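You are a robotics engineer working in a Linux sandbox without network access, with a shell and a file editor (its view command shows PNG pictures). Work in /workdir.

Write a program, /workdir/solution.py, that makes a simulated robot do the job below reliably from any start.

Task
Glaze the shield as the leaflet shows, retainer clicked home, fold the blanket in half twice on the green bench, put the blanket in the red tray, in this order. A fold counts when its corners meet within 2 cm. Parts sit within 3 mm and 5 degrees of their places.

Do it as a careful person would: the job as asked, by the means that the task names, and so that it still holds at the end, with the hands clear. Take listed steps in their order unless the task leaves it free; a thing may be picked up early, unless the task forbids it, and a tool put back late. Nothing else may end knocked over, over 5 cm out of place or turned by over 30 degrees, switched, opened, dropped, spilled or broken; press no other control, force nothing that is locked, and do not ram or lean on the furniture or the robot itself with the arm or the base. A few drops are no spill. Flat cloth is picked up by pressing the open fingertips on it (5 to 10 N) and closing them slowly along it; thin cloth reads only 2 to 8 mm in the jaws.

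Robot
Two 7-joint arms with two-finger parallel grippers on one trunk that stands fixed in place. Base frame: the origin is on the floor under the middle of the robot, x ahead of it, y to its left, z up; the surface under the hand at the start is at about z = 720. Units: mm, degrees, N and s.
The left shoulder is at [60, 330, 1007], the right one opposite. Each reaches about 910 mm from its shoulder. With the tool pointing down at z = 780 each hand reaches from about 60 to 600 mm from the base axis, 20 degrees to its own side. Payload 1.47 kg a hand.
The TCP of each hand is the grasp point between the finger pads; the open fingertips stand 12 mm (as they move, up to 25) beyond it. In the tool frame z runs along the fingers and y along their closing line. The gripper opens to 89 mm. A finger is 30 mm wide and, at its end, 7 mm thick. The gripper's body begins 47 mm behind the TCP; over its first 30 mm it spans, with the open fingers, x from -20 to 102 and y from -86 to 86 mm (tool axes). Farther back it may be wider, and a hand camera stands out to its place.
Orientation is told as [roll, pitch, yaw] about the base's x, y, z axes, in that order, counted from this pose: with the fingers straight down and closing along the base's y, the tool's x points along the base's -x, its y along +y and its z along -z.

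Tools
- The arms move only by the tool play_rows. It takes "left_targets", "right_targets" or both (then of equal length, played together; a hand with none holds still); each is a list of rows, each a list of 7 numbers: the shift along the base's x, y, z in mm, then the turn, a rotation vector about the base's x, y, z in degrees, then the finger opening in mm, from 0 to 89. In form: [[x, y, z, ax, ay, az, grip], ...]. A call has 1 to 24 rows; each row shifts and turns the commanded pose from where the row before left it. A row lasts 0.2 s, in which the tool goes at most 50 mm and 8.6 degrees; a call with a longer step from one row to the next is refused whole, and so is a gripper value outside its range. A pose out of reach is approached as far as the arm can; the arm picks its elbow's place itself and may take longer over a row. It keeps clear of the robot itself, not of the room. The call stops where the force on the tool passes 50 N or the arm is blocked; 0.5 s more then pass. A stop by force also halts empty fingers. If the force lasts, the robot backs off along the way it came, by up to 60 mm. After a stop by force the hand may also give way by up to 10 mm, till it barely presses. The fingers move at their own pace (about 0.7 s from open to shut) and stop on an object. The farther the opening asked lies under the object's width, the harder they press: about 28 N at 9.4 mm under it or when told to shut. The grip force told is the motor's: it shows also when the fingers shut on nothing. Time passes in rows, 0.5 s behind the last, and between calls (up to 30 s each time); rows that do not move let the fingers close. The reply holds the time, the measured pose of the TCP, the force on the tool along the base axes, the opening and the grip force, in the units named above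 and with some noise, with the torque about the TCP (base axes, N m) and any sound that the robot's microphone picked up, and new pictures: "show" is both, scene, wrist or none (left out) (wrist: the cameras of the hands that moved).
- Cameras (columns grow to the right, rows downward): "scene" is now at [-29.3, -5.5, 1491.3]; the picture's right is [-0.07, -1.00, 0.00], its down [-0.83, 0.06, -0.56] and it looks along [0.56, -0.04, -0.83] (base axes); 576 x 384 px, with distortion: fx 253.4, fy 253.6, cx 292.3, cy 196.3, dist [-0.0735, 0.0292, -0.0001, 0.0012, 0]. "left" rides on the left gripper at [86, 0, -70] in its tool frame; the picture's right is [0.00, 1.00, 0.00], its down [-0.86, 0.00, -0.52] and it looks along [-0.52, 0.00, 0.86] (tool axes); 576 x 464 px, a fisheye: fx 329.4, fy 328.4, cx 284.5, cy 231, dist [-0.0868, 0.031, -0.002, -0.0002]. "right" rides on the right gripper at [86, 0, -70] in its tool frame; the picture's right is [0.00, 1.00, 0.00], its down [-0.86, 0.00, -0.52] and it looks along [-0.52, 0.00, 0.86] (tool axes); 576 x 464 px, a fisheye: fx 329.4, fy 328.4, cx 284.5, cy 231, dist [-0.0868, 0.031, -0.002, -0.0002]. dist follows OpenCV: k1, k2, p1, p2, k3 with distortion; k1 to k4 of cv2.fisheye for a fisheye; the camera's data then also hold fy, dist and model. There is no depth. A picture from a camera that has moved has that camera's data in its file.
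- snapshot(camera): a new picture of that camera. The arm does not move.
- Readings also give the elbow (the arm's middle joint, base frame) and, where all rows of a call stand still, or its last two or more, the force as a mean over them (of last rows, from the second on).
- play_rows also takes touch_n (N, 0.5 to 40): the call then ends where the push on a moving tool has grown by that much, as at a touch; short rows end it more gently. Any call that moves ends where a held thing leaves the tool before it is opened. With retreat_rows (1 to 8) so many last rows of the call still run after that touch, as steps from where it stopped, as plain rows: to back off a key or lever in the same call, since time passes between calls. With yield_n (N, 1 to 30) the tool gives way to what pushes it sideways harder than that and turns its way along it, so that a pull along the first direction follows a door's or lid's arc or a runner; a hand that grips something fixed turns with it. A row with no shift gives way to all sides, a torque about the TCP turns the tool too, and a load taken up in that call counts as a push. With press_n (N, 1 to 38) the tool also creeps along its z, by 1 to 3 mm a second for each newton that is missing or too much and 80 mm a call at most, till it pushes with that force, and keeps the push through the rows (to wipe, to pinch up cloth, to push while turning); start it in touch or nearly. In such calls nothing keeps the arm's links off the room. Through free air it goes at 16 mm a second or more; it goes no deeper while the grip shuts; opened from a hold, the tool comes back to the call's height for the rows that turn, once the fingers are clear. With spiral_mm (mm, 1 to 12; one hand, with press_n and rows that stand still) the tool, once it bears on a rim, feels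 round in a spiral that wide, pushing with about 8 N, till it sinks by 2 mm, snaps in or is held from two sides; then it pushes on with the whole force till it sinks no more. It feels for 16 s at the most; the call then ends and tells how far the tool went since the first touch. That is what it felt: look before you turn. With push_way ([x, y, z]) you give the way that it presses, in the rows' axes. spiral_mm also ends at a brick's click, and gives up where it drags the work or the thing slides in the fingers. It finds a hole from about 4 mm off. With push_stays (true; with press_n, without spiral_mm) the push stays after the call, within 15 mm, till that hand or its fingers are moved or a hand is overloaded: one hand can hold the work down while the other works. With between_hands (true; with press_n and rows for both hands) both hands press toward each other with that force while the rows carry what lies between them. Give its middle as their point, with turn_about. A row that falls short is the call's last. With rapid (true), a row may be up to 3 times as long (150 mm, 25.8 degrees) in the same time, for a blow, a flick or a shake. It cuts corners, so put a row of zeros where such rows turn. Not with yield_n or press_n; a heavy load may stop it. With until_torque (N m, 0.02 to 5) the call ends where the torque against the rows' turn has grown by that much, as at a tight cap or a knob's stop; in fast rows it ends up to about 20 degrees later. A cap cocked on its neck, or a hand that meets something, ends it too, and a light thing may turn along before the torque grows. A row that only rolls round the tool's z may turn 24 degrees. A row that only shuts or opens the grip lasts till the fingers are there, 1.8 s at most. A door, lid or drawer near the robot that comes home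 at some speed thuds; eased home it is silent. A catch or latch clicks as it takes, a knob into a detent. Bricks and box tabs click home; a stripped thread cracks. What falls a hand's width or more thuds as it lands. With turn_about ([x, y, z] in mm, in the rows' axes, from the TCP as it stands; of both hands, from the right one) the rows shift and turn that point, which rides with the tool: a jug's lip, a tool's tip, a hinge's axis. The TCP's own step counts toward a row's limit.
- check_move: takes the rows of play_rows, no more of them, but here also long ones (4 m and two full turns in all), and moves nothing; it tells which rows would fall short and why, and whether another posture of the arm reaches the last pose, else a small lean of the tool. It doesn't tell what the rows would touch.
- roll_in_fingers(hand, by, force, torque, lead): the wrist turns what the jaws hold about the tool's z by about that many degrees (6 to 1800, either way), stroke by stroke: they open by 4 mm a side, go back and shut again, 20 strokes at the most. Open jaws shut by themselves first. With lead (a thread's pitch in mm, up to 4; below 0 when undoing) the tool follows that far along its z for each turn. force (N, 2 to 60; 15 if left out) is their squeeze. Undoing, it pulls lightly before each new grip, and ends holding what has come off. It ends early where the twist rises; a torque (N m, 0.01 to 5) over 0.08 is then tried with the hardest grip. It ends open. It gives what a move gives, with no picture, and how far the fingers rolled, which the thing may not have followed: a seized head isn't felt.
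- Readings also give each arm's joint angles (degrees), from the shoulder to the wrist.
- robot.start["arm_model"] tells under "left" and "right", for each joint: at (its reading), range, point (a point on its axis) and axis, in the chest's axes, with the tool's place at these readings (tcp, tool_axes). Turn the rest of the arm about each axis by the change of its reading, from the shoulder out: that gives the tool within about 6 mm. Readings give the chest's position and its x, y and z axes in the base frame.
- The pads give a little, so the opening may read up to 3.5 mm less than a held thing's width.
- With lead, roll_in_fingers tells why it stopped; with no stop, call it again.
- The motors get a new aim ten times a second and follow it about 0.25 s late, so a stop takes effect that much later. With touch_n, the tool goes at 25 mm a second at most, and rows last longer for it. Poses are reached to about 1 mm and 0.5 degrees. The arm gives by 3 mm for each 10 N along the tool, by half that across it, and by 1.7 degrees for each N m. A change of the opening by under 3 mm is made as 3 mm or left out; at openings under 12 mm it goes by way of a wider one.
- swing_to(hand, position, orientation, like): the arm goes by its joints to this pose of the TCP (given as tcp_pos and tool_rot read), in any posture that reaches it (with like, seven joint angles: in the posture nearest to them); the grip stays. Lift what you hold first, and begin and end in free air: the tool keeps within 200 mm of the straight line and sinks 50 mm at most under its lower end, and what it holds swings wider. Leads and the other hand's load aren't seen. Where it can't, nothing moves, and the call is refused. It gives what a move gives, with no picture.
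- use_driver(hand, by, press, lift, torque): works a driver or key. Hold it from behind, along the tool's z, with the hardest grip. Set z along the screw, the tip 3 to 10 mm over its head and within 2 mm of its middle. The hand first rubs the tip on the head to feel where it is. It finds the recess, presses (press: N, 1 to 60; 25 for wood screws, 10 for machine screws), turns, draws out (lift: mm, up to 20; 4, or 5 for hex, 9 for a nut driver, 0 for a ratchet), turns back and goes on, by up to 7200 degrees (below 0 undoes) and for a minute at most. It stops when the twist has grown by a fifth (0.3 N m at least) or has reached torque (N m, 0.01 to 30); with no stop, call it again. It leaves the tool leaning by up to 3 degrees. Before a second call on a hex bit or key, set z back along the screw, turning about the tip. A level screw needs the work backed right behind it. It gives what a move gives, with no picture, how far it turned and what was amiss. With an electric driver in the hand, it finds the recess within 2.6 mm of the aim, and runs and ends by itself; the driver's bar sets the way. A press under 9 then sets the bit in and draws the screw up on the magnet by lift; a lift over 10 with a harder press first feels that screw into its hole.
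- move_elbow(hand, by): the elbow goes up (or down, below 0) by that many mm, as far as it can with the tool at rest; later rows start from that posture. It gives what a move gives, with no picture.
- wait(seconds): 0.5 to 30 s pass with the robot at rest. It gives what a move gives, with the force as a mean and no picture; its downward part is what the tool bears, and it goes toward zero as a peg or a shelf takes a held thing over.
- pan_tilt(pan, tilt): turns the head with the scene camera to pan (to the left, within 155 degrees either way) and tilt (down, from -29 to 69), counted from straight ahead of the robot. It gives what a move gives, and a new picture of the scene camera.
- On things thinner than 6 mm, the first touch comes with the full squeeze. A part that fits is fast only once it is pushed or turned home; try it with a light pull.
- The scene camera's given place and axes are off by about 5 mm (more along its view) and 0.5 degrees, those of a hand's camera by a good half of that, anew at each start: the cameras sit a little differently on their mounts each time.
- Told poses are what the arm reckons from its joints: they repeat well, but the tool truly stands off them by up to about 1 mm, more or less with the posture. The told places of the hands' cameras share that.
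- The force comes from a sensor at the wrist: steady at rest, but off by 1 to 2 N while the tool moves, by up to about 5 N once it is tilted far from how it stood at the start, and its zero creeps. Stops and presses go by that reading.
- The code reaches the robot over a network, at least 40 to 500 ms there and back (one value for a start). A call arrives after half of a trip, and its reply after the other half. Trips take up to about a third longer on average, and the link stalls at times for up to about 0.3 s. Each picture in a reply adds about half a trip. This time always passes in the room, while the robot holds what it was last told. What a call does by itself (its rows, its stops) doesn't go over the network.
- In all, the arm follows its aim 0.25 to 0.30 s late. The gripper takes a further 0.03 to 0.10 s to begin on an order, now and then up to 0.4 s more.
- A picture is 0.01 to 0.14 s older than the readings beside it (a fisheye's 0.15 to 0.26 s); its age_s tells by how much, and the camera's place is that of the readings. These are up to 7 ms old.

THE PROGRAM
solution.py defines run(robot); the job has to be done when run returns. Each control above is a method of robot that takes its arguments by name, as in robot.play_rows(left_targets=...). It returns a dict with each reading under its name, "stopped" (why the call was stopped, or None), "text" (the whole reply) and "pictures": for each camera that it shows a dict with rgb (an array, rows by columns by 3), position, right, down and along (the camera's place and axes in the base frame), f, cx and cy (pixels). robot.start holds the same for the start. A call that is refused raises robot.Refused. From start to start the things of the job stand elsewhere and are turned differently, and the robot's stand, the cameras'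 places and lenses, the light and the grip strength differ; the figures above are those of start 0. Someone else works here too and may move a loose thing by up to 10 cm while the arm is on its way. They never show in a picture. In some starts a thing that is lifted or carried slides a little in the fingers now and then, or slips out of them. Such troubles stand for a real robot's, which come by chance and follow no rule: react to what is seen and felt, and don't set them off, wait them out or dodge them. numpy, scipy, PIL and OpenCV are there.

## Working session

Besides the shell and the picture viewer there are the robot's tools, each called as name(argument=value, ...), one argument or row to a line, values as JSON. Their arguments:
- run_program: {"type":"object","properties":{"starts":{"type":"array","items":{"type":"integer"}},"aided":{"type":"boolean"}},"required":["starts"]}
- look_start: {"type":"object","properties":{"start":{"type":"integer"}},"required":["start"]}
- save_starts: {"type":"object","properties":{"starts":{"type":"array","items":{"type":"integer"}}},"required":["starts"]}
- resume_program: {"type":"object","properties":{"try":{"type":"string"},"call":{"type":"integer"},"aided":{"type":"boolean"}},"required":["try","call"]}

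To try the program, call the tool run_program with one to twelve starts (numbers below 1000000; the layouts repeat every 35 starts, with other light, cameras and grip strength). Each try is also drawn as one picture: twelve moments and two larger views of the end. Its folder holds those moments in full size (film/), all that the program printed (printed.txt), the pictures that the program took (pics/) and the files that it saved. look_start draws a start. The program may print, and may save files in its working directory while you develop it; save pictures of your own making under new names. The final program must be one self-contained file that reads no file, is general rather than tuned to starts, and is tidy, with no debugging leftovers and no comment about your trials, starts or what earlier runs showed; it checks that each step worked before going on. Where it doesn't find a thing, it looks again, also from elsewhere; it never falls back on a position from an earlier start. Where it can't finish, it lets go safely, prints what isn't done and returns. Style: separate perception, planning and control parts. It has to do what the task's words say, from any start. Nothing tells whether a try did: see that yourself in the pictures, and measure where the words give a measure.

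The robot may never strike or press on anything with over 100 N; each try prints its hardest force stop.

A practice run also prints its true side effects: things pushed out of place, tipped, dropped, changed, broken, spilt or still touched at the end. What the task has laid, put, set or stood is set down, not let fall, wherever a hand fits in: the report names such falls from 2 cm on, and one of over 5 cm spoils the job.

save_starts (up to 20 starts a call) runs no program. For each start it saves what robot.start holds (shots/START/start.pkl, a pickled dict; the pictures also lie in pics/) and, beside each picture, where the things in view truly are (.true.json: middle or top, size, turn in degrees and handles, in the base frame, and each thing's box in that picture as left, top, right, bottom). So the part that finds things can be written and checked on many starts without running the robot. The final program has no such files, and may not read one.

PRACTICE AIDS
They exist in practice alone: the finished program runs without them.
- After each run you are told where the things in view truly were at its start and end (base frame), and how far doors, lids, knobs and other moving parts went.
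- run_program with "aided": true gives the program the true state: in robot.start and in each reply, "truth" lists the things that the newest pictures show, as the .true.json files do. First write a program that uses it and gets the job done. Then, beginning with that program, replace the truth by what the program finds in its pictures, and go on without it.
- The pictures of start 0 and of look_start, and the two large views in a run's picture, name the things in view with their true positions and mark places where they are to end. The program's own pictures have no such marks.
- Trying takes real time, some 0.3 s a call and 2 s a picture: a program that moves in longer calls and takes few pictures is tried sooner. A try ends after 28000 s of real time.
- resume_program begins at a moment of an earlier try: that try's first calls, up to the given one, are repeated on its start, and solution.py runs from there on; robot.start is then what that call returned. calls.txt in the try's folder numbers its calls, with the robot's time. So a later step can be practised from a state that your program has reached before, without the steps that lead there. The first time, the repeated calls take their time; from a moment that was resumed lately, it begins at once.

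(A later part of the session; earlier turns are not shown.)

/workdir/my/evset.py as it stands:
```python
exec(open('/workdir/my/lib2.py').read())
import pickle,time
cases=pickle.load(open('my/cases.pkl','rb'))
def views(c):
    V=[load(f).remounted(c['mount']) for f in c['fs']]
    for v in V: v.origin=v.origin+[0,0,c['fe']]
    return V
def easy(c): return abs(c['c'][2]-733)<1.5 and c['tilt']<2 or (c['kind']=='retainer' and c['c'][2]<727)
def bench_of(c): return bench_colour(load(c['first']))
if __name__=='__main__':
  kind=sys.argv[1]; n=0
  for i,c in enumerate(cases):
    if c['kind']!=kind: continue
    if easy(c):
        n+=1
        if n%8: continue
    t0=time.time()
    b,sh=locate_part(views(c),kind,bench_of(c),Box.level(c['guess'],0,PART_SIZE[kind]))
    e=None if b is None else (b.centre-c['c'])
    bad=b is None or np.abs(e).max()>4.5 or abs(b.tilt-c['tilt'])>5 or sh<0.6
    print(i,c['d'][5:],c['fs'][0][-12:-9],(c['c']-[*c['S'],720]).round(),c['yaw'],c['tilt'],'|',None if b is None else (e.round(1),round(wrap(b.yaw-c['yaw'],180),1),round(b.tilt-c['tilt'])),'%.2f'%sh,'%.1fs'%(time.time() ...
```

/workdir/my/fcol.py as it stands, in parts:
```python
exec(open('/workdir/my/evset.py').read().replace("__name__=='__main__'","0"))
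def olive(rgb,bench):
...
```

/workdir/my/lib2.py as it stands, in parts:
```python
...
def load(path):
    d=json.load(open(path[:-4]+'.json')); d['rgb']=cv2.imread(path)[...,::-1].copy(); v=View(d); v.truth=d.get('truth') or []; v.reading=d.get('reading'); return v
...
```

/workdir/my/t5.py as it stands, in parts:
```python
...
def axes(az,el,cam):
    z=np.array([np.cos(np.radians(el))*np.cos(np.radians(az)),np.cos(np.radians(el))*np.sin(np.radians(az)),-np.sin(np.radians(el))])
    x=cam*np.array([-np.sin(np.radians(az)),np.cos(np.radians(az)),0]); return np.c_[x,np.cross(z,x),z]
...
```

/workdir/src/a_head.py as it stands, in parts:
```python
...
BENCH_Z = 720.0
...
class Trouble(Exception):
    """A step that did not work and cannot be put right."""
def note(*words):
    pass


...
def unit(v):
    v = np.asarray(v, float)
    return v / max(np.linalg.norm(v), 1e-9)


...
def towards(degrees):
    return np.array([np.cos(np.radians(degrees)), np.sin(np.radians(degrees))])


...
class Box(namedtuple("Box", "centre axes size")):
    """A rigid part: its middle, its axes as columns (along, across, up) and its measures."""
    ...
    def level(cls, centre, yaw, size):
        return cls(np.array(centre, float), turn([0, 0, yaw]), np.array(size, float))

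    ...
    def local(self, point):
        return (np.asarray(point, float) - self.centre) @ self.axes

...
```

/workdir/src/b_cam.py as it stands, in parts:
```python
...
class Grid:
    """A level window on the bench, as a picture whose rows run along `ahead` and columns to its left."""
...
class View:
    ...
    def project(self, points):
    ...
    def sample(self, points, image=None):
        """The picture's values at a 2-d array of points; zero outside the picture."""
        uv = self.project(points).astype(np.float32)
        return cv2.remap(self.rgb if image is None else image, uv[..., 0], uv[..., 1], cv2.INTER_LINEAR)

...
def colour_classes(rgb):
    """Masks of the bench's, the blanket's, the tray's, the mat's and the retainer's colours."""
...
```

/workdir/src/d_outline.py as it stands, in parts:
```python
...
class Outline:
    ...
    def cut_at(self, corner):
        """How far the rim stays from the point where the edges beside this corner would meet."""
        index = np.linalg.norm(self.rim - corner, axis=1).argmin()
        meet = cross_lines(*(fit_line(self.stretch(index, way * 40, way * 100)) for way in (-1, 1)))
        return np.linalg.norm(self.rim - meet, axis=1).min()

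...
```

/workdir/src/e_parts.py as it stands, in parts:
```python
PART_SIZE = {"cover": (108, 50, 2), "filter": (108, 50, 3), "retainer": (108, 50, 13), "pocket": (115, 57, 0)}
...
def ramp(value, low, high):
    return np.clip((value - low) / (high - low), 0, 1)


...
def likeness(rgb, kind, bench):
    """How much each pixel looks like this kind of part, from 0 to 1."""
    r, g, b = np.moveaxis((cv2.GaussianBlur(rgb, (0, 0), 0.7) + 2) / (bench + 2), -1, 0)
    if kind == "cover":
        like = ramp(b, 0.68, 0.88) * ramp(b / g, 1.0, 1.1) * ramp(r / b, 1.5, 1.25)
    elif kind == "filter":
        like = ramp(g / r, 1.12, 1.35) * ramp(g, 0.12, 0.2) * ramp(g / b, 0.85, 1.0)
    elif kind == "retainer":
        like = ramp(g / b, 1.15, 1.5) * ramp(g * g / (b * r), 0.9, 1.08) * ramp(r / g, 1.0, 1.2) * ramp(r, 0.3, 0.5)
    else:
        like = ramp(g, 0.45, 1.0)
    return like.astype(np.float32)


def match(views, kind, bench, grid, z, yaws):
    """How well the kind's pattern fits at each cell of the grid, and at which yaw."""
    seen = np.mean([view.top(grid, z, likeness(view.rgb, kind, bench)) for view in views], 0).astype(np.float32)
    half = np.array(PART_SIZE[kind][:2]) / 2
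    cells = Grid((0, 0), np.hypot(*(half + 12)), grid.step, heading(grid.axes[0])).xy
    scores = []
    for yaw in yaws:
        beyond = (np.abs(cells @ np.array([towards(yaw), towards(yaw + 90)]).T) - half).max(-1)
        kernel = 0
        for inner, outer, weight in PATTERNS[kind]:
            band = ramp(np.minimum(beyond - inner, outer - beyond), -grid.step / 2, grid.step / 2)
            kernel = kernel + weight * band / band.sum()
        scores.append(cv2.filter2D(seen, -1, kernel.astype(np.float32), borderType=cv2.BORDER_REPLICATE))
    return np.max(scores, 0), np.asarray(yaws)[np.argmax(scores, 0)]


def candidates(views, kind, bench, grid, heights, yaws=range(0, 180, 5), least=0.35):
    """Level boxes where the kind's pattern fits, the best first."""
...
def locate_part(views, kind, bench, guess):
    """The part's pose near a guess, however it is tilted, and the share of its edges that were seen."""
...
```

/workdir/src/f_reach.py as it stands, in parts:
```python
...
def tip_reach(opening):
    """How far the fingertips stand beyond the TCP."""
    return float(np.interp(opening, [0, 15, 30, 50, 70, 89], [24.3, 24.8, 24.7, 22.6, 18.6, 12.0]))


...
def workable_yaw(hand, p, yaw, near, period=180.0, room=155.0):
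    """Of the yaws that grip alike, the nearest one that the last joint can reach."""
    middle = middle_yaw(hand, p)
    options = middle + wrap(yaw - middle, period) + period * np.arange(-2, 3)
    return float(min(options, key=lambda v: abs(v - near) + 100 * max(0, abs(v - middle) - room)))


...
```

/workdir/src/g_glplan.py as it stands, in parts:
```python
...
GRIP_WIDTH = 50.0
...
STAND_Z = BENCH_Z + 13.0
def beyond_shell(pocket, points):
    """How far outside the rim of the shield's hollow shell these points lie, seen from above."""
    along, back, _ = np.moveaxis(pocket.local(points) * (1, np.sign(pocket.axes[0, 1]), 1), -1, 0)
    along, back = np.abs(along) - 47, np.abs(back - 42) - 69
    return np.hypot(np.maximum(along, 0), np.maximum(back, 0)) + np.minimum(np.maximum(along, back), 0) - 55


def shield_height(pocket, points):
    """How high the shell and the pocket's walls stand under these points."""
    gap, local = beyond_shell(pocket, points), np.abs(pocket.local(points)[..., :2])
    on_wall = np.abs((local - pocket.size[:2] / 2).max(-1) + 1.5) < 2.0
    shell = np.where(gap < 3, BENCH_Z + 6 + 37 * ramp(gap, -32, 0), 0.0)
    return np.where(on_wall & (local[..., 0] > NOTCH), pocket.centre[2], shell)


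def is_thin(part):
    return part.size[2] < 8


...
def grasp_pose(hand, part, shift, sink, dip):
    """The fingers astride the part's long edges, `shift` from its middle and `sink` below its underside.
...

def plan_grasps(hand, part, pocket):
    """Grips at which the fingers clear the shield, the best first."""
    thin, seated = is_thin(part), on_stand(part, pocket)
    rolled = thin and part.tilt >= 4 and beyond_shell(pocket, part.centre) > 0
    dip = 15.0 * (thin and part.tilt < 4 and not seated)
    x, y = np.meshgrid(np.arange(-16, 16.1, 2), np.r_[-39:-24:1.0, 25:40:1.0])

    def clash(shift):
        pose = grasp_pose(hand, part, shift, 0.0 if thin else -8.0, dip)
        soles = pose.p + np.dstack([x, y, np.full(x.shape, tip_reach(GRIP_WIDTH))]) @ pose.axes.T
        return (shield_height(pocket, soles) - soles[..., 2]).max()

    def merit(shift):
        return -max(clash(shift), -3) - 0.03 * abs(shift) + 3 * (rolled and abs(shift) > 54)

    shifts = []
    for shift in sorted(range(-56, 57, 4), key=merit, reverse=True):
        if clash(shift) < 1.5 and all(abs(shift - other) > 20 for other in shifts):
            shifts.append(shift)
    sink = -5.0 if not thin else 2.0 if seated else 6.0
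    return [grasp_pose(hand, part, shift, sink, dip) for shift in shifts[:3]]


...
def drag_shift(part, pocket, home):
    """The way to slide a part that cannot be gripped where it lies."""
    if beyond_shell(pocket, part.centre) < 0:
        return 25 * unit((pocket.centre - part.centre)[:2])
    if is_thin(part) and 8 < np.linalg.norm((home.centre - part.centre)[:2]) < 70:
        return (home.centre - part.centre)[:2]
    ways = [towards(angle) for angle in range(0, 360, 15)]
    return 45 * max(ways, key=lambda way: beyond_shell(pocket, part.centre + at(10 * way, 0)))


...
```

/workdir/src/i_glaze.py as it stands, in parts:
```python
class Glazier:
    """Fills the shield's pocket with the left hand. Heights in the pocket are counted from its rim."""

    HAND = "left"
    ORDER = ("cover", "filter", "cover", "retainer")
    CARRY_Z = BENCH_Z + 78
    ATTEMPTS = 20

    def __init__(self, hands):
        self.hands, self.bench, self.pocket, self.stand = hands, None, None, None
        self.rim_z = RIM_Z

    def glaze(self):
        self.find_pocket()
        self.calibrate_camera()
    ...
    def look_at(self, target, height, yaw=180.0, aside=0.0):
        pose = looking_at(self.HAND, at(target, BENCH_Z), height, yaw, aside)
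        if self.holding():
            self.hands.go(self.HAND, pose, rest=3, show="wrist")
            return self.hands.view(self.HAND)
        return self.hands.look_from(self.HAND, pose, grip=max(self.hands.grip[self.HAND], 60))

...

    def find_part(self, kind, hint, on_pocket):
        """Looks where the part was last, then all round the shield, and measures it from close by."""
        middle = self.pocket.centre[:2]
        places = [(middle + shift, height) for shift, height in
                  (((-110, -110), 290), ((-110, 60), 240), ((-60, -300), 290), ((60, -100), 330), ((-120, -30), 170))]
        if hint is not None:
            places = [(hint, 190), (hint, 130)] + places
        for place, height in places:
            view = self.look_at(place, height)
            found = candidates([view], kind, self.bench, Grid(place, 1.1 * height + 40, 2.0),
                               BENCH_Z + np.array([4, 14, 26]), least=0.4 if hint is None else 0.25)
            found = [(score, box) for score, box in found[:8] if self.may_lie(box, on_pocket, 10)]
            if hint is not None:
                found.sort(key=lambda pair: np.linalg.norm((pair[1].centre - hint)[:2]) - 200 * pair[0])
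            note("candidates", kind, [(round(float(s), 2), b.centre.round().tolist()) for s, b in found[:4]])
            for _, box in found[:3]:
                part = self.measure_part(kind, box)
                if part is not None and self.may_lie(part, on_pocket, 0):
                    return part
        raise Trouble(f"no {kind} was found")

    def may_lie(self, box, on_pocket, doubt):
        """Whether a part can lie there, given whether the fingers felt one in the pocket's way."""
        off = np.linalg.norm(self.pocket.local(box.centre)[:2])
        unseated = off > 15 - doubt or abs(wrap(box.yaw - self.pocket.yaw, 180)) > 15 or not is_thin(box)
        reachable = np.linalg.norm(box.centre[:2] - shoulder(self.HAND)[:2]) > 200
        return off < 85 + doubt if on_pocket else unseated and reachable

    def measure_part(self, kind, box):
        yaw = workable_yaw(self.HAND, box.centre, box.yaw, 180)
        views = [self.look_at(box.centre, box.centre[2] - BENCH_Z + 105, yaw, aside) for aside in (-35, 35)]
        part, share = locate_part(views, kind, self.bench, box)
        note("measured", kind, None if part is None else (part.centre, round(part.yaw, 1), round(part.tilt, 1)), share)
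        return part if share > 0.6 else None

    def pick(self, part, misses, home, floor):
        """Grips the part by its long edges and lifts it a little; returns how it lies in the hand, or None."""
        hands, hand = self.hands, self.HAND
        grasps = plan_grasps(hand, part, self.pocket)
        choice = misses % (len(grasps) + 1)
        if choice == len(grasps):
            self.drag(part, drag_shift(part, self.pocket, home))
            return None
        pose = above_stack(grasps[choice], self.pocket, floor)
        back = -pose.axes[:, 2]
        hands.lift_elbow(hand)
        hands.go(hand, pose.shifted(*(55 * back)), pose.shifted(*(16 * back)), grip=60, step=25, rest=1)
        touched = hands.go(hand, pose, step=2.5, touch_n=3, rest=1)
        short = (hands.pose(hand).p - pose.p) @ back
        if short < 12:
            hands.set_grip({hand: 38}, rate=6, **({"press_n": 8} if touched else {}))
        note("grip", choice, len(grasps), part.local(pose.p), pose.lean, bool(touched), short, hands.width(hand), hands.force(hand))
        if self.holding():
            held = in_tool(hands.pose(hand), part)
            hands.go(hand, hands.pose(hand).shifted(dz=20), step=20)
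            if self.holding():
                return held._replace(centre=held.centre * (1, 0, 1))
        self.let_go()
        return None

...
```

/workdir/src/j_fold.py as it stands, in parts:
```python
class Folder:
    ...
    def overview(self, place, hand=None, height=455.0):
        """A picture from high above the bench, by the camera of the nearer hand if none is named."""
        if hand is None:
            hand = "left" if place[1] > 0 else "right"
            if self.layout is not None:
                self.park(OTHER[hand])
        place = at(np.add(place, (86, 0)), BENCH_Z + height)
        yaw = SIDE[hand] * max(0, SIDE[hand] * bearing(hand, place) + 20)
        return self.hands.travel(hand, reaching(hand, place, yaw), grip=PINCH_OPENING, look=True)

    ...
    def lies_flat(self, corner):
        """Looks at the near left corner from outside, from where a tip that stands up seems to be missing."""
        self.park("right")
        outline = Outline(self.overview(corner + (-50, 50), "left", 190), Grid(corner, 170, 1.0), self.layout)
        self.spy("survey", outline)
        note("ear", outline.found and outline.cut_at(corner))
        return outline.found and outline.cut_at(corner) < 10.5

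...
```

View /workdir/my/t.png

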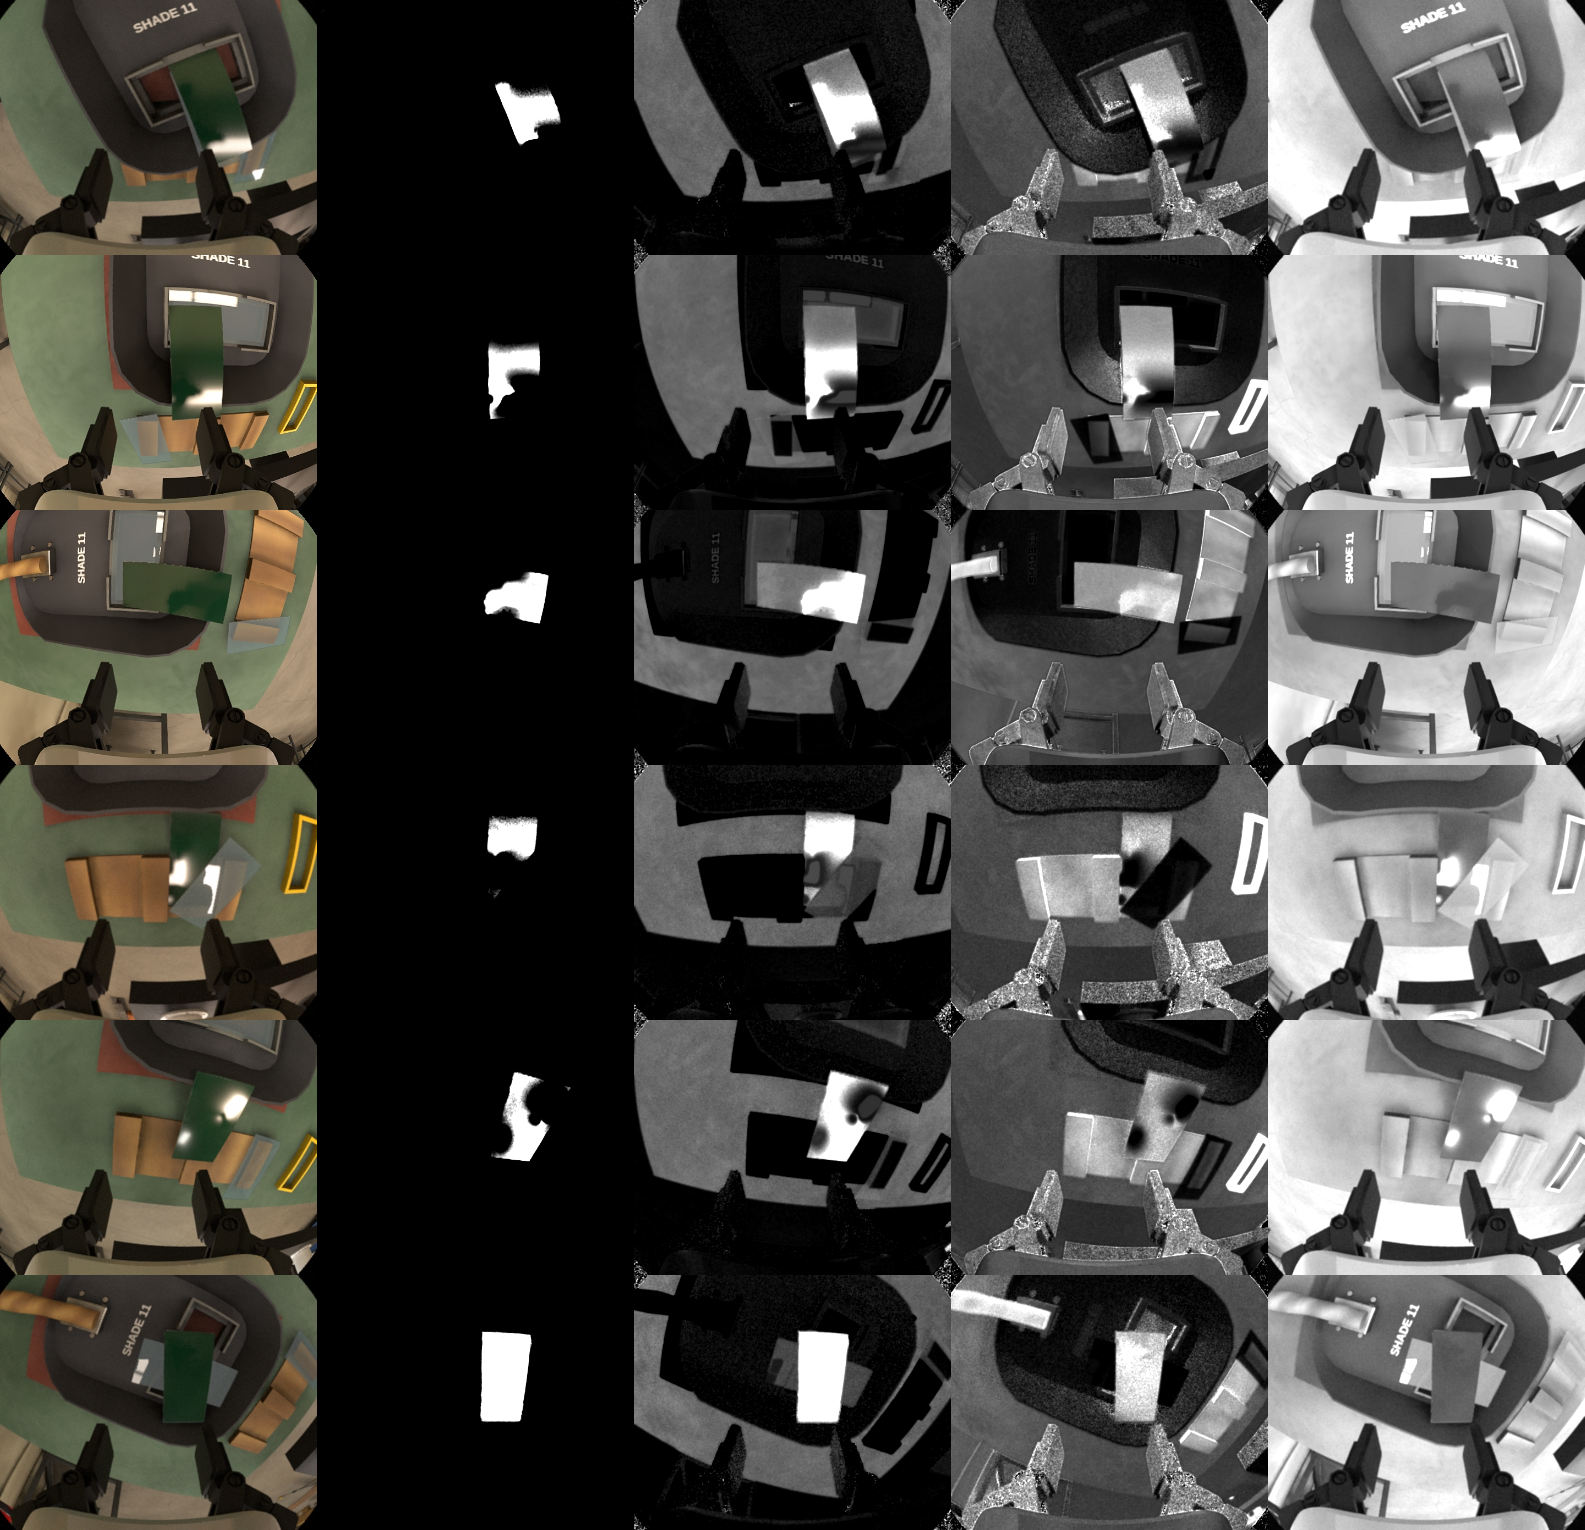

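```bash
cd /workdir && python3 - <<'E'
p='src/e_parts.py'; s=open(p).read()
s=s.replace('''        like = ramp(g / r, 1.12, 1.35) * ramp(g, 0.12, 0.2) * ramp(g / b, 0.85, 1.0)
''','''        like = ramp(g * g / (b * r), 1.1, 1.3) * ramp(g / r, 0.9, 1.02) * ramp(g, 0.12, 0.2) * ramp(g / b, 0.85, 1.0)
''')
open(p,'w').write(s)
E
(python3 my/evset.py filter > my/f_new.txt &  python3 my/evset.py cover > my/c_old.txt; wait); cut -c1-170 my/f_new.txt; cut -c1-170 my/c_old.txt
```

```text
32 026_start41 068 [-94.  20.  25.] -33.0 0 | (array([0.8, 0.2, 2.4]), -0.7, 1) 0.85 2.3s 
33 026_start41 080 [-267.  -15.   13.] 7.0 0 | (array([ 0.2, -0.7,  0.9]), 0.1, 1) 0.87 2.2s 
37 026_start41 146 [-108.   21.   27.] 115.0 0 | (array([ 0.1, -1.1,  0.4]), 0.0, 2) 0.86 2.4s 
38 026_start41 160 [-110.   18.   28.] 117.0 17 | (array([-0. , -1.2,  0.5]), -0.1, 3) 0.90 0.9s 
39 026_start41 172 [-102.    0.   27.] 116.0 2 | (array([-0.3, -0.7,  1. ]), -0.1, 2) 0.92 1.0s 
42 026_start41 221 [-106.   20.   27.] 158.0 0 | (array([-0.2,  0.1,  1.8]), -0.8, 0) 0.91 0.9s 
43 026_start41 234 [-106.    7.   25.] 171.0 16 | (array([ 0.4, -0. ,  1.8]), -0.3, 1) 0.93 1.0s 
53 026_start41 299 [-188.  -19.   30.] -160.0 21 | (array([ 0.6,  0.3, -0.1]), 0.5, 1) 0.89 0.8s 
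67 026_start44 045 [-220.    0.   32.] 3.0 20 | (array([0. , 0.5, 1.7]), -0.4, 1) 0.86 2.5s 
77 026_start45 030 [-264.   -8.   13.] 4.0 0 | (array([ 0.4, -0.4,  0.6]), 0.0, 2) 0.90 1.3s 
116 030_start64 048 [-115.   25.   25.] -57.0 9 | (array([ 1.3, -0.3,  0.9]), 0.2, 2) 0.88 1.0s 
117 030_start64 061 [-111.   19.   24.] -52.0 8 | (array([ 1.1, -0. ,  0.4]), 0.7, 2) 0.85 3.4s 
118 030_start64 073 [-261.  -21.   14.] -125.0 2 | (array([-0.5,  1.3,  2.4]), 0.1, -2) 0.95 1.3s 
119 030_start64 091 [-85.  28.  25.] 91.0 0 | (array([ 2. , -0.6,  1.8]), 0.3, 1) 0.94 1.6s 
120 030_start64 105 [-278.   -9.   13.] -3.0 0 | (array([1.1, 1.2, 1.4]), 0.0, 0) 0.91 1.3s 
151 030_start69 048 [-97.  26.  25.] -52.0 0 | (array([0. , 0.2, 0.6]), -0.5, 1) 0.91 1.7s 
160 038_start71 033 [-271.  -10.   13.] 0.0 0 | (array([ 0.4, -0.2,  1.5]), 0.3, 0) 0.96 1.3s 
165 038_start72 049 [-104.   24.   25.] -57.0 0 | (array([ 0.6, -0.8,  0.1]), -0.1, 2) 0.86 4.8s 
182 038_start75 050 [-105.    1.   25.] -89.0 0 | (array([ 2.4, -0.6,  3.5]), 0.8, 2) 0.83 3.8s 
184 038_start75 078 [-100.   44.   25.] -1.0 0 | (array([1.7, 0.1, 4.3]), 0.1, 1) 0.94 1.6s 
186 038_start75 103 [-266.  -16.   13.] -3.0 0 | (array([ 2.5, -0. ,  3.5]), 0.9, 3) 0.93 1.3s 
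239 038_start82 033 [-265.   -5.   13.] 6.0 0 | (array([-0.1, -0.3,  0.3]), -0.3, 1) 0.89 1.3s 
244 039_start72 048 [-232.  -40.   10.] -5.0 12 | (array([-2.5,  0.4,  1.4]), -0.1, 2) 0.82 5.2s 
245 039_start72 056 [-232.  -40.   10.] -5.0 12 | (array([-6.7,  0.5,  2.1]), 0.0, 5) 0.69 5.3s BAD
246 039_start72 064 [-232.  -40.   10.] -5.0 12 | (array([-3.2,  0.5,  1.4]), -0.4, 3) 0.79 5.5s 
247 039_start72 079 [-236.  -51.    4.] 1.0 0 | (array([-1.2, -0.1, -0.5]), -0.3, 2) 0.68 5.5s 
248 039_start72 087 [-238.  -49.    4.] 0.0 0 | (array([-1.1, -0.4, -0.7]), -0.1, 1) 0.73 4.0s 
249 039_start72 095 [-238.  -49.    4.] 0.0 0 | (array([0.6, 0.4, 1.6]), -0.8, 2) 0.78 4.3s 
250 039_start72 103 [-238.  -49.    4.] 0.0 0 | (array([0.6, 0.1, 1.4]), -0.9, 2) 0.76 5.5s 
251 039_start72 113 [-238.  -49.    4.] 0.0 0 | (array([-0.4, -0.4,  2.3]), -0.2, 5) 0.51 5.2s BAD
252 039_start72 116 [-238.  -49.    4.] 0.0 0 | (array([-1.2,  0.5,  1.4]), 0.3, 15) 0.50 5.2s BAD
253 039_start72 118 [-238.  -49.    4.] 0.0 0 | (array([-1.7, -0.6, -0.2]), -0.4, 4) 0.56 4.8s BAD
254 039_start72 121 [-238.  -49.    4.] 0.0 0 | (array([ 1. , -0.4,  1.8]), 0.5, 3) 0.55 5.3s BAD
255 039_start72 124 [-238.  -49.    4.] 0.0 0 | (array([-6.2,  0.2,  8.2]), 1.2, 11) 0.51 5.4s BAD
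256 039_start72 128 [-238.  -49.    4.] 0.0 0 | (array([-0.6, -0.7,  0. ]), 0.5, 2) 0.60 4.9s 
285 039_start80 049 [-140.   25.   34.] 3.0 18 | (array([-0.8,  0.5, -1.1]), -0.0, 1) 0.86 4.9s 
286 039_start80 050 [-140.   25.   34.] 3.0 18 | (array([-1.5,  0.3, -1. ]), 0.1, -1) 0.91 1.4s 
287 039_start80 052 [-140.   25.   34.] 3.0 18 | (array([-0.7,  0.4,  0. ]), 0.2, 0) 0.86 4.0s 
288 039_start80 059 [-140.   25.   34.] 3.0 18 | (array([-0.6, -0.7, -0.7]), -0.2, 0) 0.96 1.8s 
290 039_start81 033 [-268.   -3.   13.] -3.0 0 | (array([ 0.2, -0.2,  1.7]), -0.0, 0) 0.94 1.4s 
18 026_start38 046 [-278.   76.   13.] -3.0 0 | (array([-0. , -0.8, -0.7]), 0.5, 0) 1.00 1.0s 
29 026_start41 027 [-94.  24.  25.] -74.0 0 | (array([-0.1, -0.3,  1.5]), 0.5, 0) 0.90 0.9s 
36 026_start41 133 [-267.  -14.   13.] -173.0 0 | (array([ -2.5, -81.1,   1.5]), -7.0, 1) 0.97 0.8s BAD
44 026_start41 246 [-105.    0.   21.] -178.0 16 | (array([ 70.5, -24.9,  -6.6]), -88.7, -1) 0.24 5.3s BAD
45 026_start41 258 [-105.    0.   21.] -178.0 16 | (array([ 68.1,  21.2, -18.9]), -81.7, -2) 0.21 4.5s BAD
46 026_start41 273 [-105.   -4.   21.] -175.0 16 | (array([-106.8,  -83.1,   19.6]), -2.4, 6) 0.35 5.0s BAD
47 026_start41 283 [-197.  -18.   30.] -163.0 21 | (array([-74.8, -77.8, -17.2]), -16.8, -20) 0.81 5.8s BAD
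48 026_start41 285 [-197.  -18.   30.] -163.0 21 | (array([-74.6, -77.8, -16.5]), -16.8, -21) 0.87 6.4s BAD
49 026_start41 288 [-197.  -18.   30.] -163.0 21 | (array([-74.7, -77.8, -17.1]), -16.8, -20) 0.90 1.9s BAD
50 026_start41 289 [-197.  -18.   30.] -163.0 21 | (array([-74.8, -78. , -17. ]), -16.8, -21) 0.86 7.7s BAD
51 026_start41 293 [-197.  -18.   30.] -163.0 21 | (array([-50.2,  24.6, -21.5]), 10.9, 0) 0.34 9.0s BAD
52 026_start41 296 [-197.  -18.   30.] -163.0 21 | (array([-40.2, -38.3,   4.3]), 79.4, -1) 0.33 9.4s BAD
54 026_start41 303 [-197.  -18.   30.] -163.0 21 | (array([-74.7, -77.6, -17.2]), -16.8, -20) 0.64 8.3s BAD
69 026_start44 077 [-279.  -94.   13.] -3.0 0 | (array([0.4, 0.8, 0.8]), 0.2, 1) 0.93 1.5s 
70 026_start44 090 [-98.  26.  25.] -35.0 0 | (array([0.9, 0.9, 1. ]), -0.2, 0) 0.88 1.4s 
83 026_start46 041 [-276.   60.   13.] -6.0 17 | (array([ 0.9, -0.4,  3.7]), -0.3, 2) 0.99 1.7s 
84 026_start46 050 [-276.   57.   12.] -6.0 15 | (array([ 0.6, -0.6,  2.5]), -0.1, 2) 1.00 1.5s 
87 026_start46 090 [-274.  -92.   13.] 1.0 0 | (array([ 1.4, -0. ,  3.9]), 0.1, 1) 0.92 1.5s 
103 030_start62 025 [-265.  -92.   13.] 5.0 0 | (array([0.2, 0. , 0. ]), -0.5, 1) 1.00 1.4s 
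105 030_start62 052 [-101.    3.   25.] 1.0 0 | (array([-0.6,  0.5,  0.3]), -0.6, 0) 0.99 1.4s 
123 030_start65 015 [-279.  -93.   13.] -8.0 0 | (array([ 0.5, -0.5,  1.2]), 0.3, 1) 1.00 1.3s 
124 030_start65 030 [-90.  34.  25.] -86.0 18 | (array([-0.9, -3.4,  2.8]), -0.0, 1) 0.86 7.6s 
125 030_start65 045 [-95.  33.  24.] -87.0 17 | (array([-1. , -2.6,  1.2]), 0.2, 1) 0.96 1.6s 
127 030_start65 076 [-98.   0.  25.] 90.0 0 | (array([-1.8, -5.4,  1.7]), 0.2, 6) 0.81 4.8s BAD
135 030_start66 066 [-212.   60.   34.] 4.0 21 | (array([ 0.1, -0. , -0. ]), -0.5, 0) 0.97 1.6s 
136 030_start66 076 [-212.   60.   33.] 3.0 21 | (array([-0. ,  0.2,  1.4]), 0.3, 0) 0.98 1.7s 
141 030_start67 054 [-269.  -98.   13.] 3.0 0 | (array([-0.3,  0.7,  0.9]), 0.3, 1) 0.86 6.4s 
161 038_start71 051 [-273. -101.   13.] 7.0 0 | (array([ 1.1, -0.3,  1.1]), 0.7, 0) 0.98 1.6s 
168 038_start72 095 [-212.   81.   31.] -12.0 21 | (array([-0. , -0.3,  0.8]), -0.5, 0) 0.99 1.6s 
169 038_start72 103 [-212.   81.   31.] -12.0 21 | (array([-0.3, -0.3,  0.3]), -0.6, 0) 0.99 1.7s 
180 038_start75 015 [-277.   74.   13.] 8.0 0 | (array([ 2.1, -0.7,  1.1]), 0.3, 1) 1.00 1.6s 
188 038_start75 136 [-142.    0.   34.] 8.0 16 | (array([2.5, 0. , 4.2]), 0.4, 0) 0.73 7.4s 
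201 038_start77 072 [-271.  -95.   13.] 0.0 0 | (array([-0.3, -0.2,  0.2]), -0.0, 1) 0.93 1.6s 
223 038_start80 108 [-101.   -4.   14.] -88.0 0 | (array([ -0.1, -36. ,   4.1]), 0.1, 1) 0.53 7.1s BAD
261 039_start74 015 [-269. -100.   13.] 0.0 0 | (array([-0.4, -0.6,  0.2]), 0.8, 1) 0.99 1.5s 
280 039_start78 060 [-271. -108.   13.] 0.0 0 | (array([ 0.2, -0.6,  0.8]), -0.4, 0) 0.87 5.7s 
298 039_start83 030 [-235.   60.   13.] 3.0 18 | (array([ 0.6, -0.5, -0.2]), -0.0, 2) 0.96 1.0s 
299 039_start83 038 [-235.   60.   13.] 3.0 18 | (array([ 0.5, -1. , -0.6]), -0.0, 2) 0.92 1.0s 
300 039_start83 047 [-235.   66.   13.] 4.0 0 | (array([ 0.7, -0.4,  0.3]), -0.6, 1) 0.94 1.4s 
304 039_start83 111 [-141.  -15.   34.] 2.0 17 | (array([-0.6, -1.5,  0.1]), -0.4, 0) 0.86 6.9s 
```

```bash
cd /workdir && grep -h "^S \[" runs/0[23]*/log.txt | sort | uniq -c; grep -h "^layout" runs/039*/log.txt | cut -c1-150 | sort -u | head -20; grep -h "^calibrated" runs/03[089]*/log.txt | cut -c1-150 | awk -F'[][]' '{print $4}' | python3 -c "
import sys,numpy as np
a=np.array([[float(x) for x in l.split()] for l in sys.stdin]); print(a.std(0),np.abs(a).max(0),len(a))"; python3 -c "
import json;d=json.load(open('runs/039_start73/v/003_left.json'));print([t for t in d['truth'] if 'tray' in t['name'] or 'stand' in t['name']])"; cat shots/0/pics/000_scene.true.json | head -c 2500
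```

```text
     15 S [656. 315.]
      3 S [656. 365.]
     10 S [656. 415.]
      4 S [656. 465.]
      4 S [706. 265.]
      6 S [706. 315.]
      4 S [706. 415.]
      1 S [706. 465.]
      6 S [756. 315.]
      7 S [756. 365.]
      5 S [756. 415.]
      3 S [756. 465.]
layout Layout(front=np.float64(276.4994342248911), left=np.float64(204.6516696442335), tray=Patch(centre=array([ 560.8, -402.5]), axis=array([1., 0.])
layout Layout(front=np.float64(276.9019256851107), left=np.float64(205.4966648289607), tray=Patch(centre=array([ 561.6, -403.6]), axis=array([1., 0.])
layout Layout(front=np.float64(278.7994850255712), left=np.float64(205.59835197227397), tray=Patch(centre=array([ 561.4, -404. ]), axis=array([0., 1.]
layout Layout(front=np.float64(279.22400425943823), left=np.float64(203.5008757729672), tray=Patch(centre=array([ 562.7, -405.4]), axis=array([1., 0.]
layout Layout(front=np.float64(282.2755176036591), left=np.float64(253.08904400865043), tray=Patch(centre=array([ 561.4, -356.5]), axis=array([0., 1.]
layout Layout(front=np.float64(283.2093992529862), left=np.float64(301.76439360341055), tray=Patch(centre=array([ 564.6, -314.2]), axis=array([-1.,  0
layout Layout(front=np.float64(284.3759569175044), left=np.float64(301.1202216217586), tray=Patch(centre=array([ 557.1, -309.3]), axis=array([0., 1.])
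layout Layout(front=np.float64(284.4755228115577), left=np.float64(252.17118282311344), tray=Patch(centre=array([ 561.2, -357.6]), axis=array([0., 1.]
layout Layout(front=np.float64(285.4006544316583), left=np.float64(197.74992324970464), tray=Patch(centre=array([ 559.2, -409.4]), axis=array([1., 0.]
layout Layout(front=np.float64(285.6027482850954), left=np.float64(197.74976518079313), tray=Patch(centre=array([ 556.3, -410.7]), axis=array([0., 1.]
layout Layout(front=np.float64(383.65390377418333), left=np.float64(204.16959667363219), tray=Patch(centre=array([ 660.5, -408.1]), axis=array([-1.,  
layout Layout(front=np.float64(383.9847597845915), left=np.float64(253.50145950466828), tray=Patch(centre=array([ 660.8, -364.3]), axis=array([1., 0.]
layout Layout(front=np.float64(384.9323969077047), left=np.float64(251.01514201149084), tray=Patch(centre=array([ 663.6, -360.5]), axis=array([1., 0.]
[1.70959835 2.00089776 3.73478519 0.18569231 0.21407609 0.22522551] [3.9 4.1 9.1 0.4 0.5 0.6] 35
[{'name': 'blanket tray', 'top': [560.0, -310.0, 724.0], 'size': [264.0, 264.0], 'yaw': -90.0}, {'name': 'red tray', 'centre': [560.0, -310.0, 737.0], 'size': [270.0, 270.0, 35.0], 'yaw': -90.0, 'tilt': 0, 'foot_top_z': [720.0, 755.0]}]
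{"time_s": 0.0, "things": [{"name": "cover lens", "centre": [377.0, 225.0, 733.0], "size": [108.0, 50.0, 2.0], "yaw": -5.0, "tilt": 0, "foot_top_z": [732.0, 734.0], "box": [207, 212, 228, 242]}, {"name": "cover lens", "centre": [385.0, 390.0, 733.0], "size": [108.0, 50.0, 2.0], "yaw": 0.0, "tilt": 0, "foot_top_z": [732.0, 734.0], "box": [159, 213, 180, 242]}, {"name": "filter lens", "centre": [394.0, 313.0, 733.0], "size": [108.0, 50.0, 3.0], "yaw": -3.0, "tilt": 0, "foot_top_z": [732.0, 735.0], "box": [182, 209, 203, 238]}, {"name": "lens retainer", "centre": [421.0, 121.0, 726.0], "size": [108.0, 50.0, 13.0], "yaw": 42.0, "tilt": 0, "foot_top_z": [720.0, 733.0], "box": [234, 200, 265, 229]}, {"name": "blanket", "centre": [597.0, -117.0, 742.0], "corners": [[468.0, -202.0, 735.0], [708.0, -153.0, 722.0], [661.0, -23.0, 752.0], [516.0, -3.0, 721.0]], "top_z": 803.0, "own_corners": [[621.0, -40.0, 721.0], [708.0, -153.0, 722.0], [467.0, -163.0, 721.0], [516.0, -3.0, 721.0]], "lies_open": 0.23, "box": [284, 148, 339, 199]}, {"name": "green bench", "top": [645.0, -20.0, 720.0], "size": [1200.0, 700.0], "yaw": -90.0}, {"name": "blanket tray", "top": [560.0, -410.0, 724.0], "size": [264.0, 264.0], "yaw": -90.0}, {"name": "red tray", "centre": [560.0, -410.0, 737.0], "size": [270.0, 270.0, 35.0], "yaw": -90.0, "tilt": 0, "foot_top_z": [720.0, 755.0], "box": [347, 142, 436, 206]}, {"name": "hand shield", "centre": [656.0, 315.0, 744.0], "size": [205.0, 362.0, 42.0], "yaw": -90.0, "tilt": 0, "foot_top_z": [723.0, 765.0], "box": [168, 131, 226, 199]}]}
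```

```bash
cd /workdir && python3 - <<'E'
def sub(p,a,b):
    s=open(p).read(); assert s.count(a)==1,(p,a,s.count(a)); open(p,'w').write(s.replace(a,b))
p='src/j_fold.py'
sub(p,'''        """A picture from high above the bench, by the camera of the nearer hand if none is named."""
        if hand is None:
            hand = "left" if place[1] > 0 else "right"
''','''        """A picture from high above the bench; if no hand is named, by the calibrated left camera where it reaches."""
        if hand is None:
            hand, place = ("left", (place[0], max(place[1], 30))) if place[1] > -100 else ("right", place)
''')
sub(p,"outline.cut_at(corner) < 10.5","outline.cut_at(corner) < 7.5")
p='src/e_parts.py'
sub(p,'''def match(views,''','''def clutter(view, bench):
    """Where the picture shows the lenses' stand or a loose part."""
    parts = [likeness(view.rgb, kind, bench) for kind in ("cover", "filter", "retainer")]
    return np.max([colour_classes(view.rgb)["cloth"].astype(np.float32), *parts], 0)


def match(views,''')
p='src/g_glplan.py'
sub(p,'''def plan_grasps(hand, part, pocket):
    """Grips at which the fingers clear the shield, the best first."""''','''def plan_grasps(hand, part, pocket, cluttered):
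    """Grips at which the fingers clear the shield, the best first. `cluttered` tells where other things lie."""''')
sub(p,'''    def clash(shift):
        pose = grasp_pose(hand, part, shift, 0.0 if thin else -8.0, dip)
        soles = pose.p + np.dstack([x, y, np.full(x.shape, tip_reach(GRIP_WIDTH))]) @ pose.axes.T
        return (shield_height(pocket, soles) - soles[..., 2]).max()

    def merit(shift):
        return -max(clash(shift), -3) - 0.03 * abs(shift) + 3 * (rolled and abs(shift) > 54)
''','''    def soles(shift):
        pose = grasp_pose(hand, part, shift, 0.0 if thin else -8.0, dip)
        return pose.p + np.dstack([x, y, np.full(x.shape, tip_reach(GRIP_WIDTH))]) @ pose.axes.T

    def clash(shift):
        return (shield_height(pocket, soles(shift)) - soles(shift)[..., 2]).max()

    def crowding(shift):
        low = (soles(shift)[..., 2] < STAND_Z - 2) & (np.abs(y) > 28) & thin & (not seated)
        return ramp(np.mean(low * cluttered(np.dstack([soles(shift)[..., :2], np.full(x.shape, STAND_Z)]))), 0.02, 0.2)

    def merit(shift):
        return -max(clash(shift), -3) - 0.03 * abs(shift) + 3 * (rolled and abs(shift) > 54) - 7 * crowding(shift)
''')
sub(p,"for shift in shifts[:3]]","for shift in shifts[:4]]")
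sub(p,'''    if beyond_shell(pocket, part.centre) < 0:
        return 25 * unit((pocket.centre - part.centre)[:2])
    if is_thin(part) and 8 < np.linalg.norm((home.centre - part.centre)[:2]) < 70:
        return (home.centre - part.centre)[:2]
    ways = [towards(angle) for angle in range(0, 360, 15)]
    return 45 * max(ways,''','''    gap = beyond_shell(pocket, part.centre)
    if gap < 0:
        return 25 * unit((pocket.centre - part.centre)[:2])
    if is_thin(part) and part.tilt >= 4 and 8 < np.linalg.norm((home.centre - part.centre)[:2]) < 70:
        return (home.centre - part.centre)[:2]
    ways = [towards(angle) for angle in range(0, 360, 15)]
    return (45 if gap < 90 else -25) * max(ways,''')
p='src/i_glaze.py'
sub(p,"ATTEMPTS = 20","ATTEMPTS = 40")
sub(p,'''        grasps = plan_grasps(hand, part, self.pocket)
''','''        view = hands.view(hand)
        things = clutter(view, self.bench)
        grasps = plan_grasps(hand, part, self.pocket, lambda points: view.sample(points, things))
''')
s=open(p).read()
a=s.index('    def find_part('); b=s.index('    def may_lie(')
s=s[:a]+'''    def find_part(self, kind, hint, on_pocket):
        """Looks where the part was last, then all round the shield, and measures it from close by.

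        Each place is looked at once more from another side, where fewer of the part's edges need to show."""
        around = [(self.pocket.centre[:2] + shift, height) for shift, height in
                  (((-110, -110), 290), ((-110, 60), 240), ((-60, -300), 290), ((60, -100), 330), ((-120, -30), 170))]
        groups = [around] if hint is None else [[(hint, 190), (hint, 130)], around]
        for places, (side, least) in itertools.product(groups, ((0, 0.6), (90, 0.45))):
            for place, height in places:
                for box in self.sight(kind, place, height, 180 - side, hint, on_pocket):
                    part, share = self.measure_part(kind, box, side)
                    if share > least and self.may_lie(part, on_pocket, 0):
                        return part
        raise Trouble(f"no {kind} was found")

    def sight(self, kind, place, height, yaw, hint, on_pocket):
        """The likeliest places of a part, as seen from this high above a place."""
        view = self.look_at(place, height, yaw)
        found = candidates([view], kind, self.bench, Grid(place, 1.1 * height + 40, 2.0),
                           BENCH_Z + np.array([4, 14, 26]), least=0.4 if hint is None else 0.25)
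        found = [(score, box) for score, box in found[:8] if self.may_lie(box, on_pocket, 10)]
        if hint is not None:
            found.sort(key=lambda pair: np.linalg.norm((pair[1].centre - hint)[:2]) - 200 * pair[0])
        note("candidates", kind, [(round(float(s), 2), b.centre.round().tolist()) for s, b in found[:4]])
        return [box for _, box in found[:3]]

'''+s[b:]
open(p,'w').write(s)
sub(p,'''    def measure_part(self, kind, box):
        yaw = workable_yaw(self.HAND, box.centre, box.yaw, 180)''','''    def measure_part(self, kind, box, side):
        yaw = workable_yaw(self.HAND, box.centre, box.yaw + side, 180 - side)''')
sub(p,"        return part if share > 0.6 else None","        return part, share")
E
cat > my/gr.py <<'E'
exec(open('/workdir/my/evset.py').read().replace("__name__=='__main__'","0"))
ims=[]
for i in map(int,sys.argv[1:]):
    c=cases[i]; V=views(c); bench=bench_of(c); v=V[1]
    part,sh=locate_part(V,c['kind'],bench,Box.level(c['guess'],0,PART_SIZE[c['kind']]))
    pocket=Box.level([c['S'][0]-99.5,c['S'][1],744],90,PART_SIZE['pocket'])
    th=clutter(v,bench); t0=time.time()
    G=plan_grasps('left',part,pocket,lambda p:v.sample(p,th))
    print(i,round(part.tilt),[part.local(g.p+g.axes[:,2]*22.6).round().tolist() for g in G],'%.2f'%(time.time()-t0),beyond_shell(pocket,part.centre).round())
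    im=v.rgb[...,::-1].astype(np.uint8).copy()
    for k,g in enumerate(G):
        for s in (-1,1):
            q=v.project(g.p+np.array([[x,s*y,20] for x,y in ((-15,29),(15,29),(15,37),(-15,37))])@g.axes.T)
            cv2.polylines(im,[q.astype(np.int32)],True,[(0,255,0),(0,255,255),(0,128,255),(0,0,255)][k],2 if k==0 else 1)
    ims.append(np.hstack([im,np.dstack([th*255]*3).astype(np.uint8)])[::1,::1])
ims+= [ims[0]*0]*(len(ims)%2)
cv2.imwrite('my/t.png',cv2.resize(np.vstack([np.hstack(ims[k:k+2]) for k in range(0,len(ims),2)]),None,fx=.75,fy=.75))
E
python3 my/gr.py 244 247 249 256 83 298
```

```text
244 14 [[56.0, 3.0, -13.0], [0.0, 3.0, -13.0], [-24.0, 3.0, -13.0], [24.0, 3.0, -13.0]] 0.05 53.0
247 2 [[36.0, -0.0, -4.0], [-16.0, -0.0, -4.0], [-40.0, -0.0, -4.0], [8.0, -0.0, -4.0]] 0.05 56.0
249 2 [[-16.0, -0.0, -4.0], [-40.0, -0.0, -4.0], [8.0, -0.0, -4.0], [-64.0, -0.0, -4.0]] 0.07 56.0
256 2 [[-36.0, -0.0, -4.0], [16.0, -0.0, -4.0], [-8.0, -0.0, -4.0], [40.0, -0.0, -4.0]] 0.07 57.0
83 19 [[56.0, 5.0, -14.0], [-56.0, 5.0, -14.0], [-0.0, 5.0, -14.0], [-24.0, 5.0, -14.0]] 0.07 94.0
298 20 [[24.0, -5.0, -15.0], [-56.0, -5.0, -15.0], [-0.0, -5.0, -15.0], [-24.0, -5.0, -15.0]] 0.07 54.0
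```

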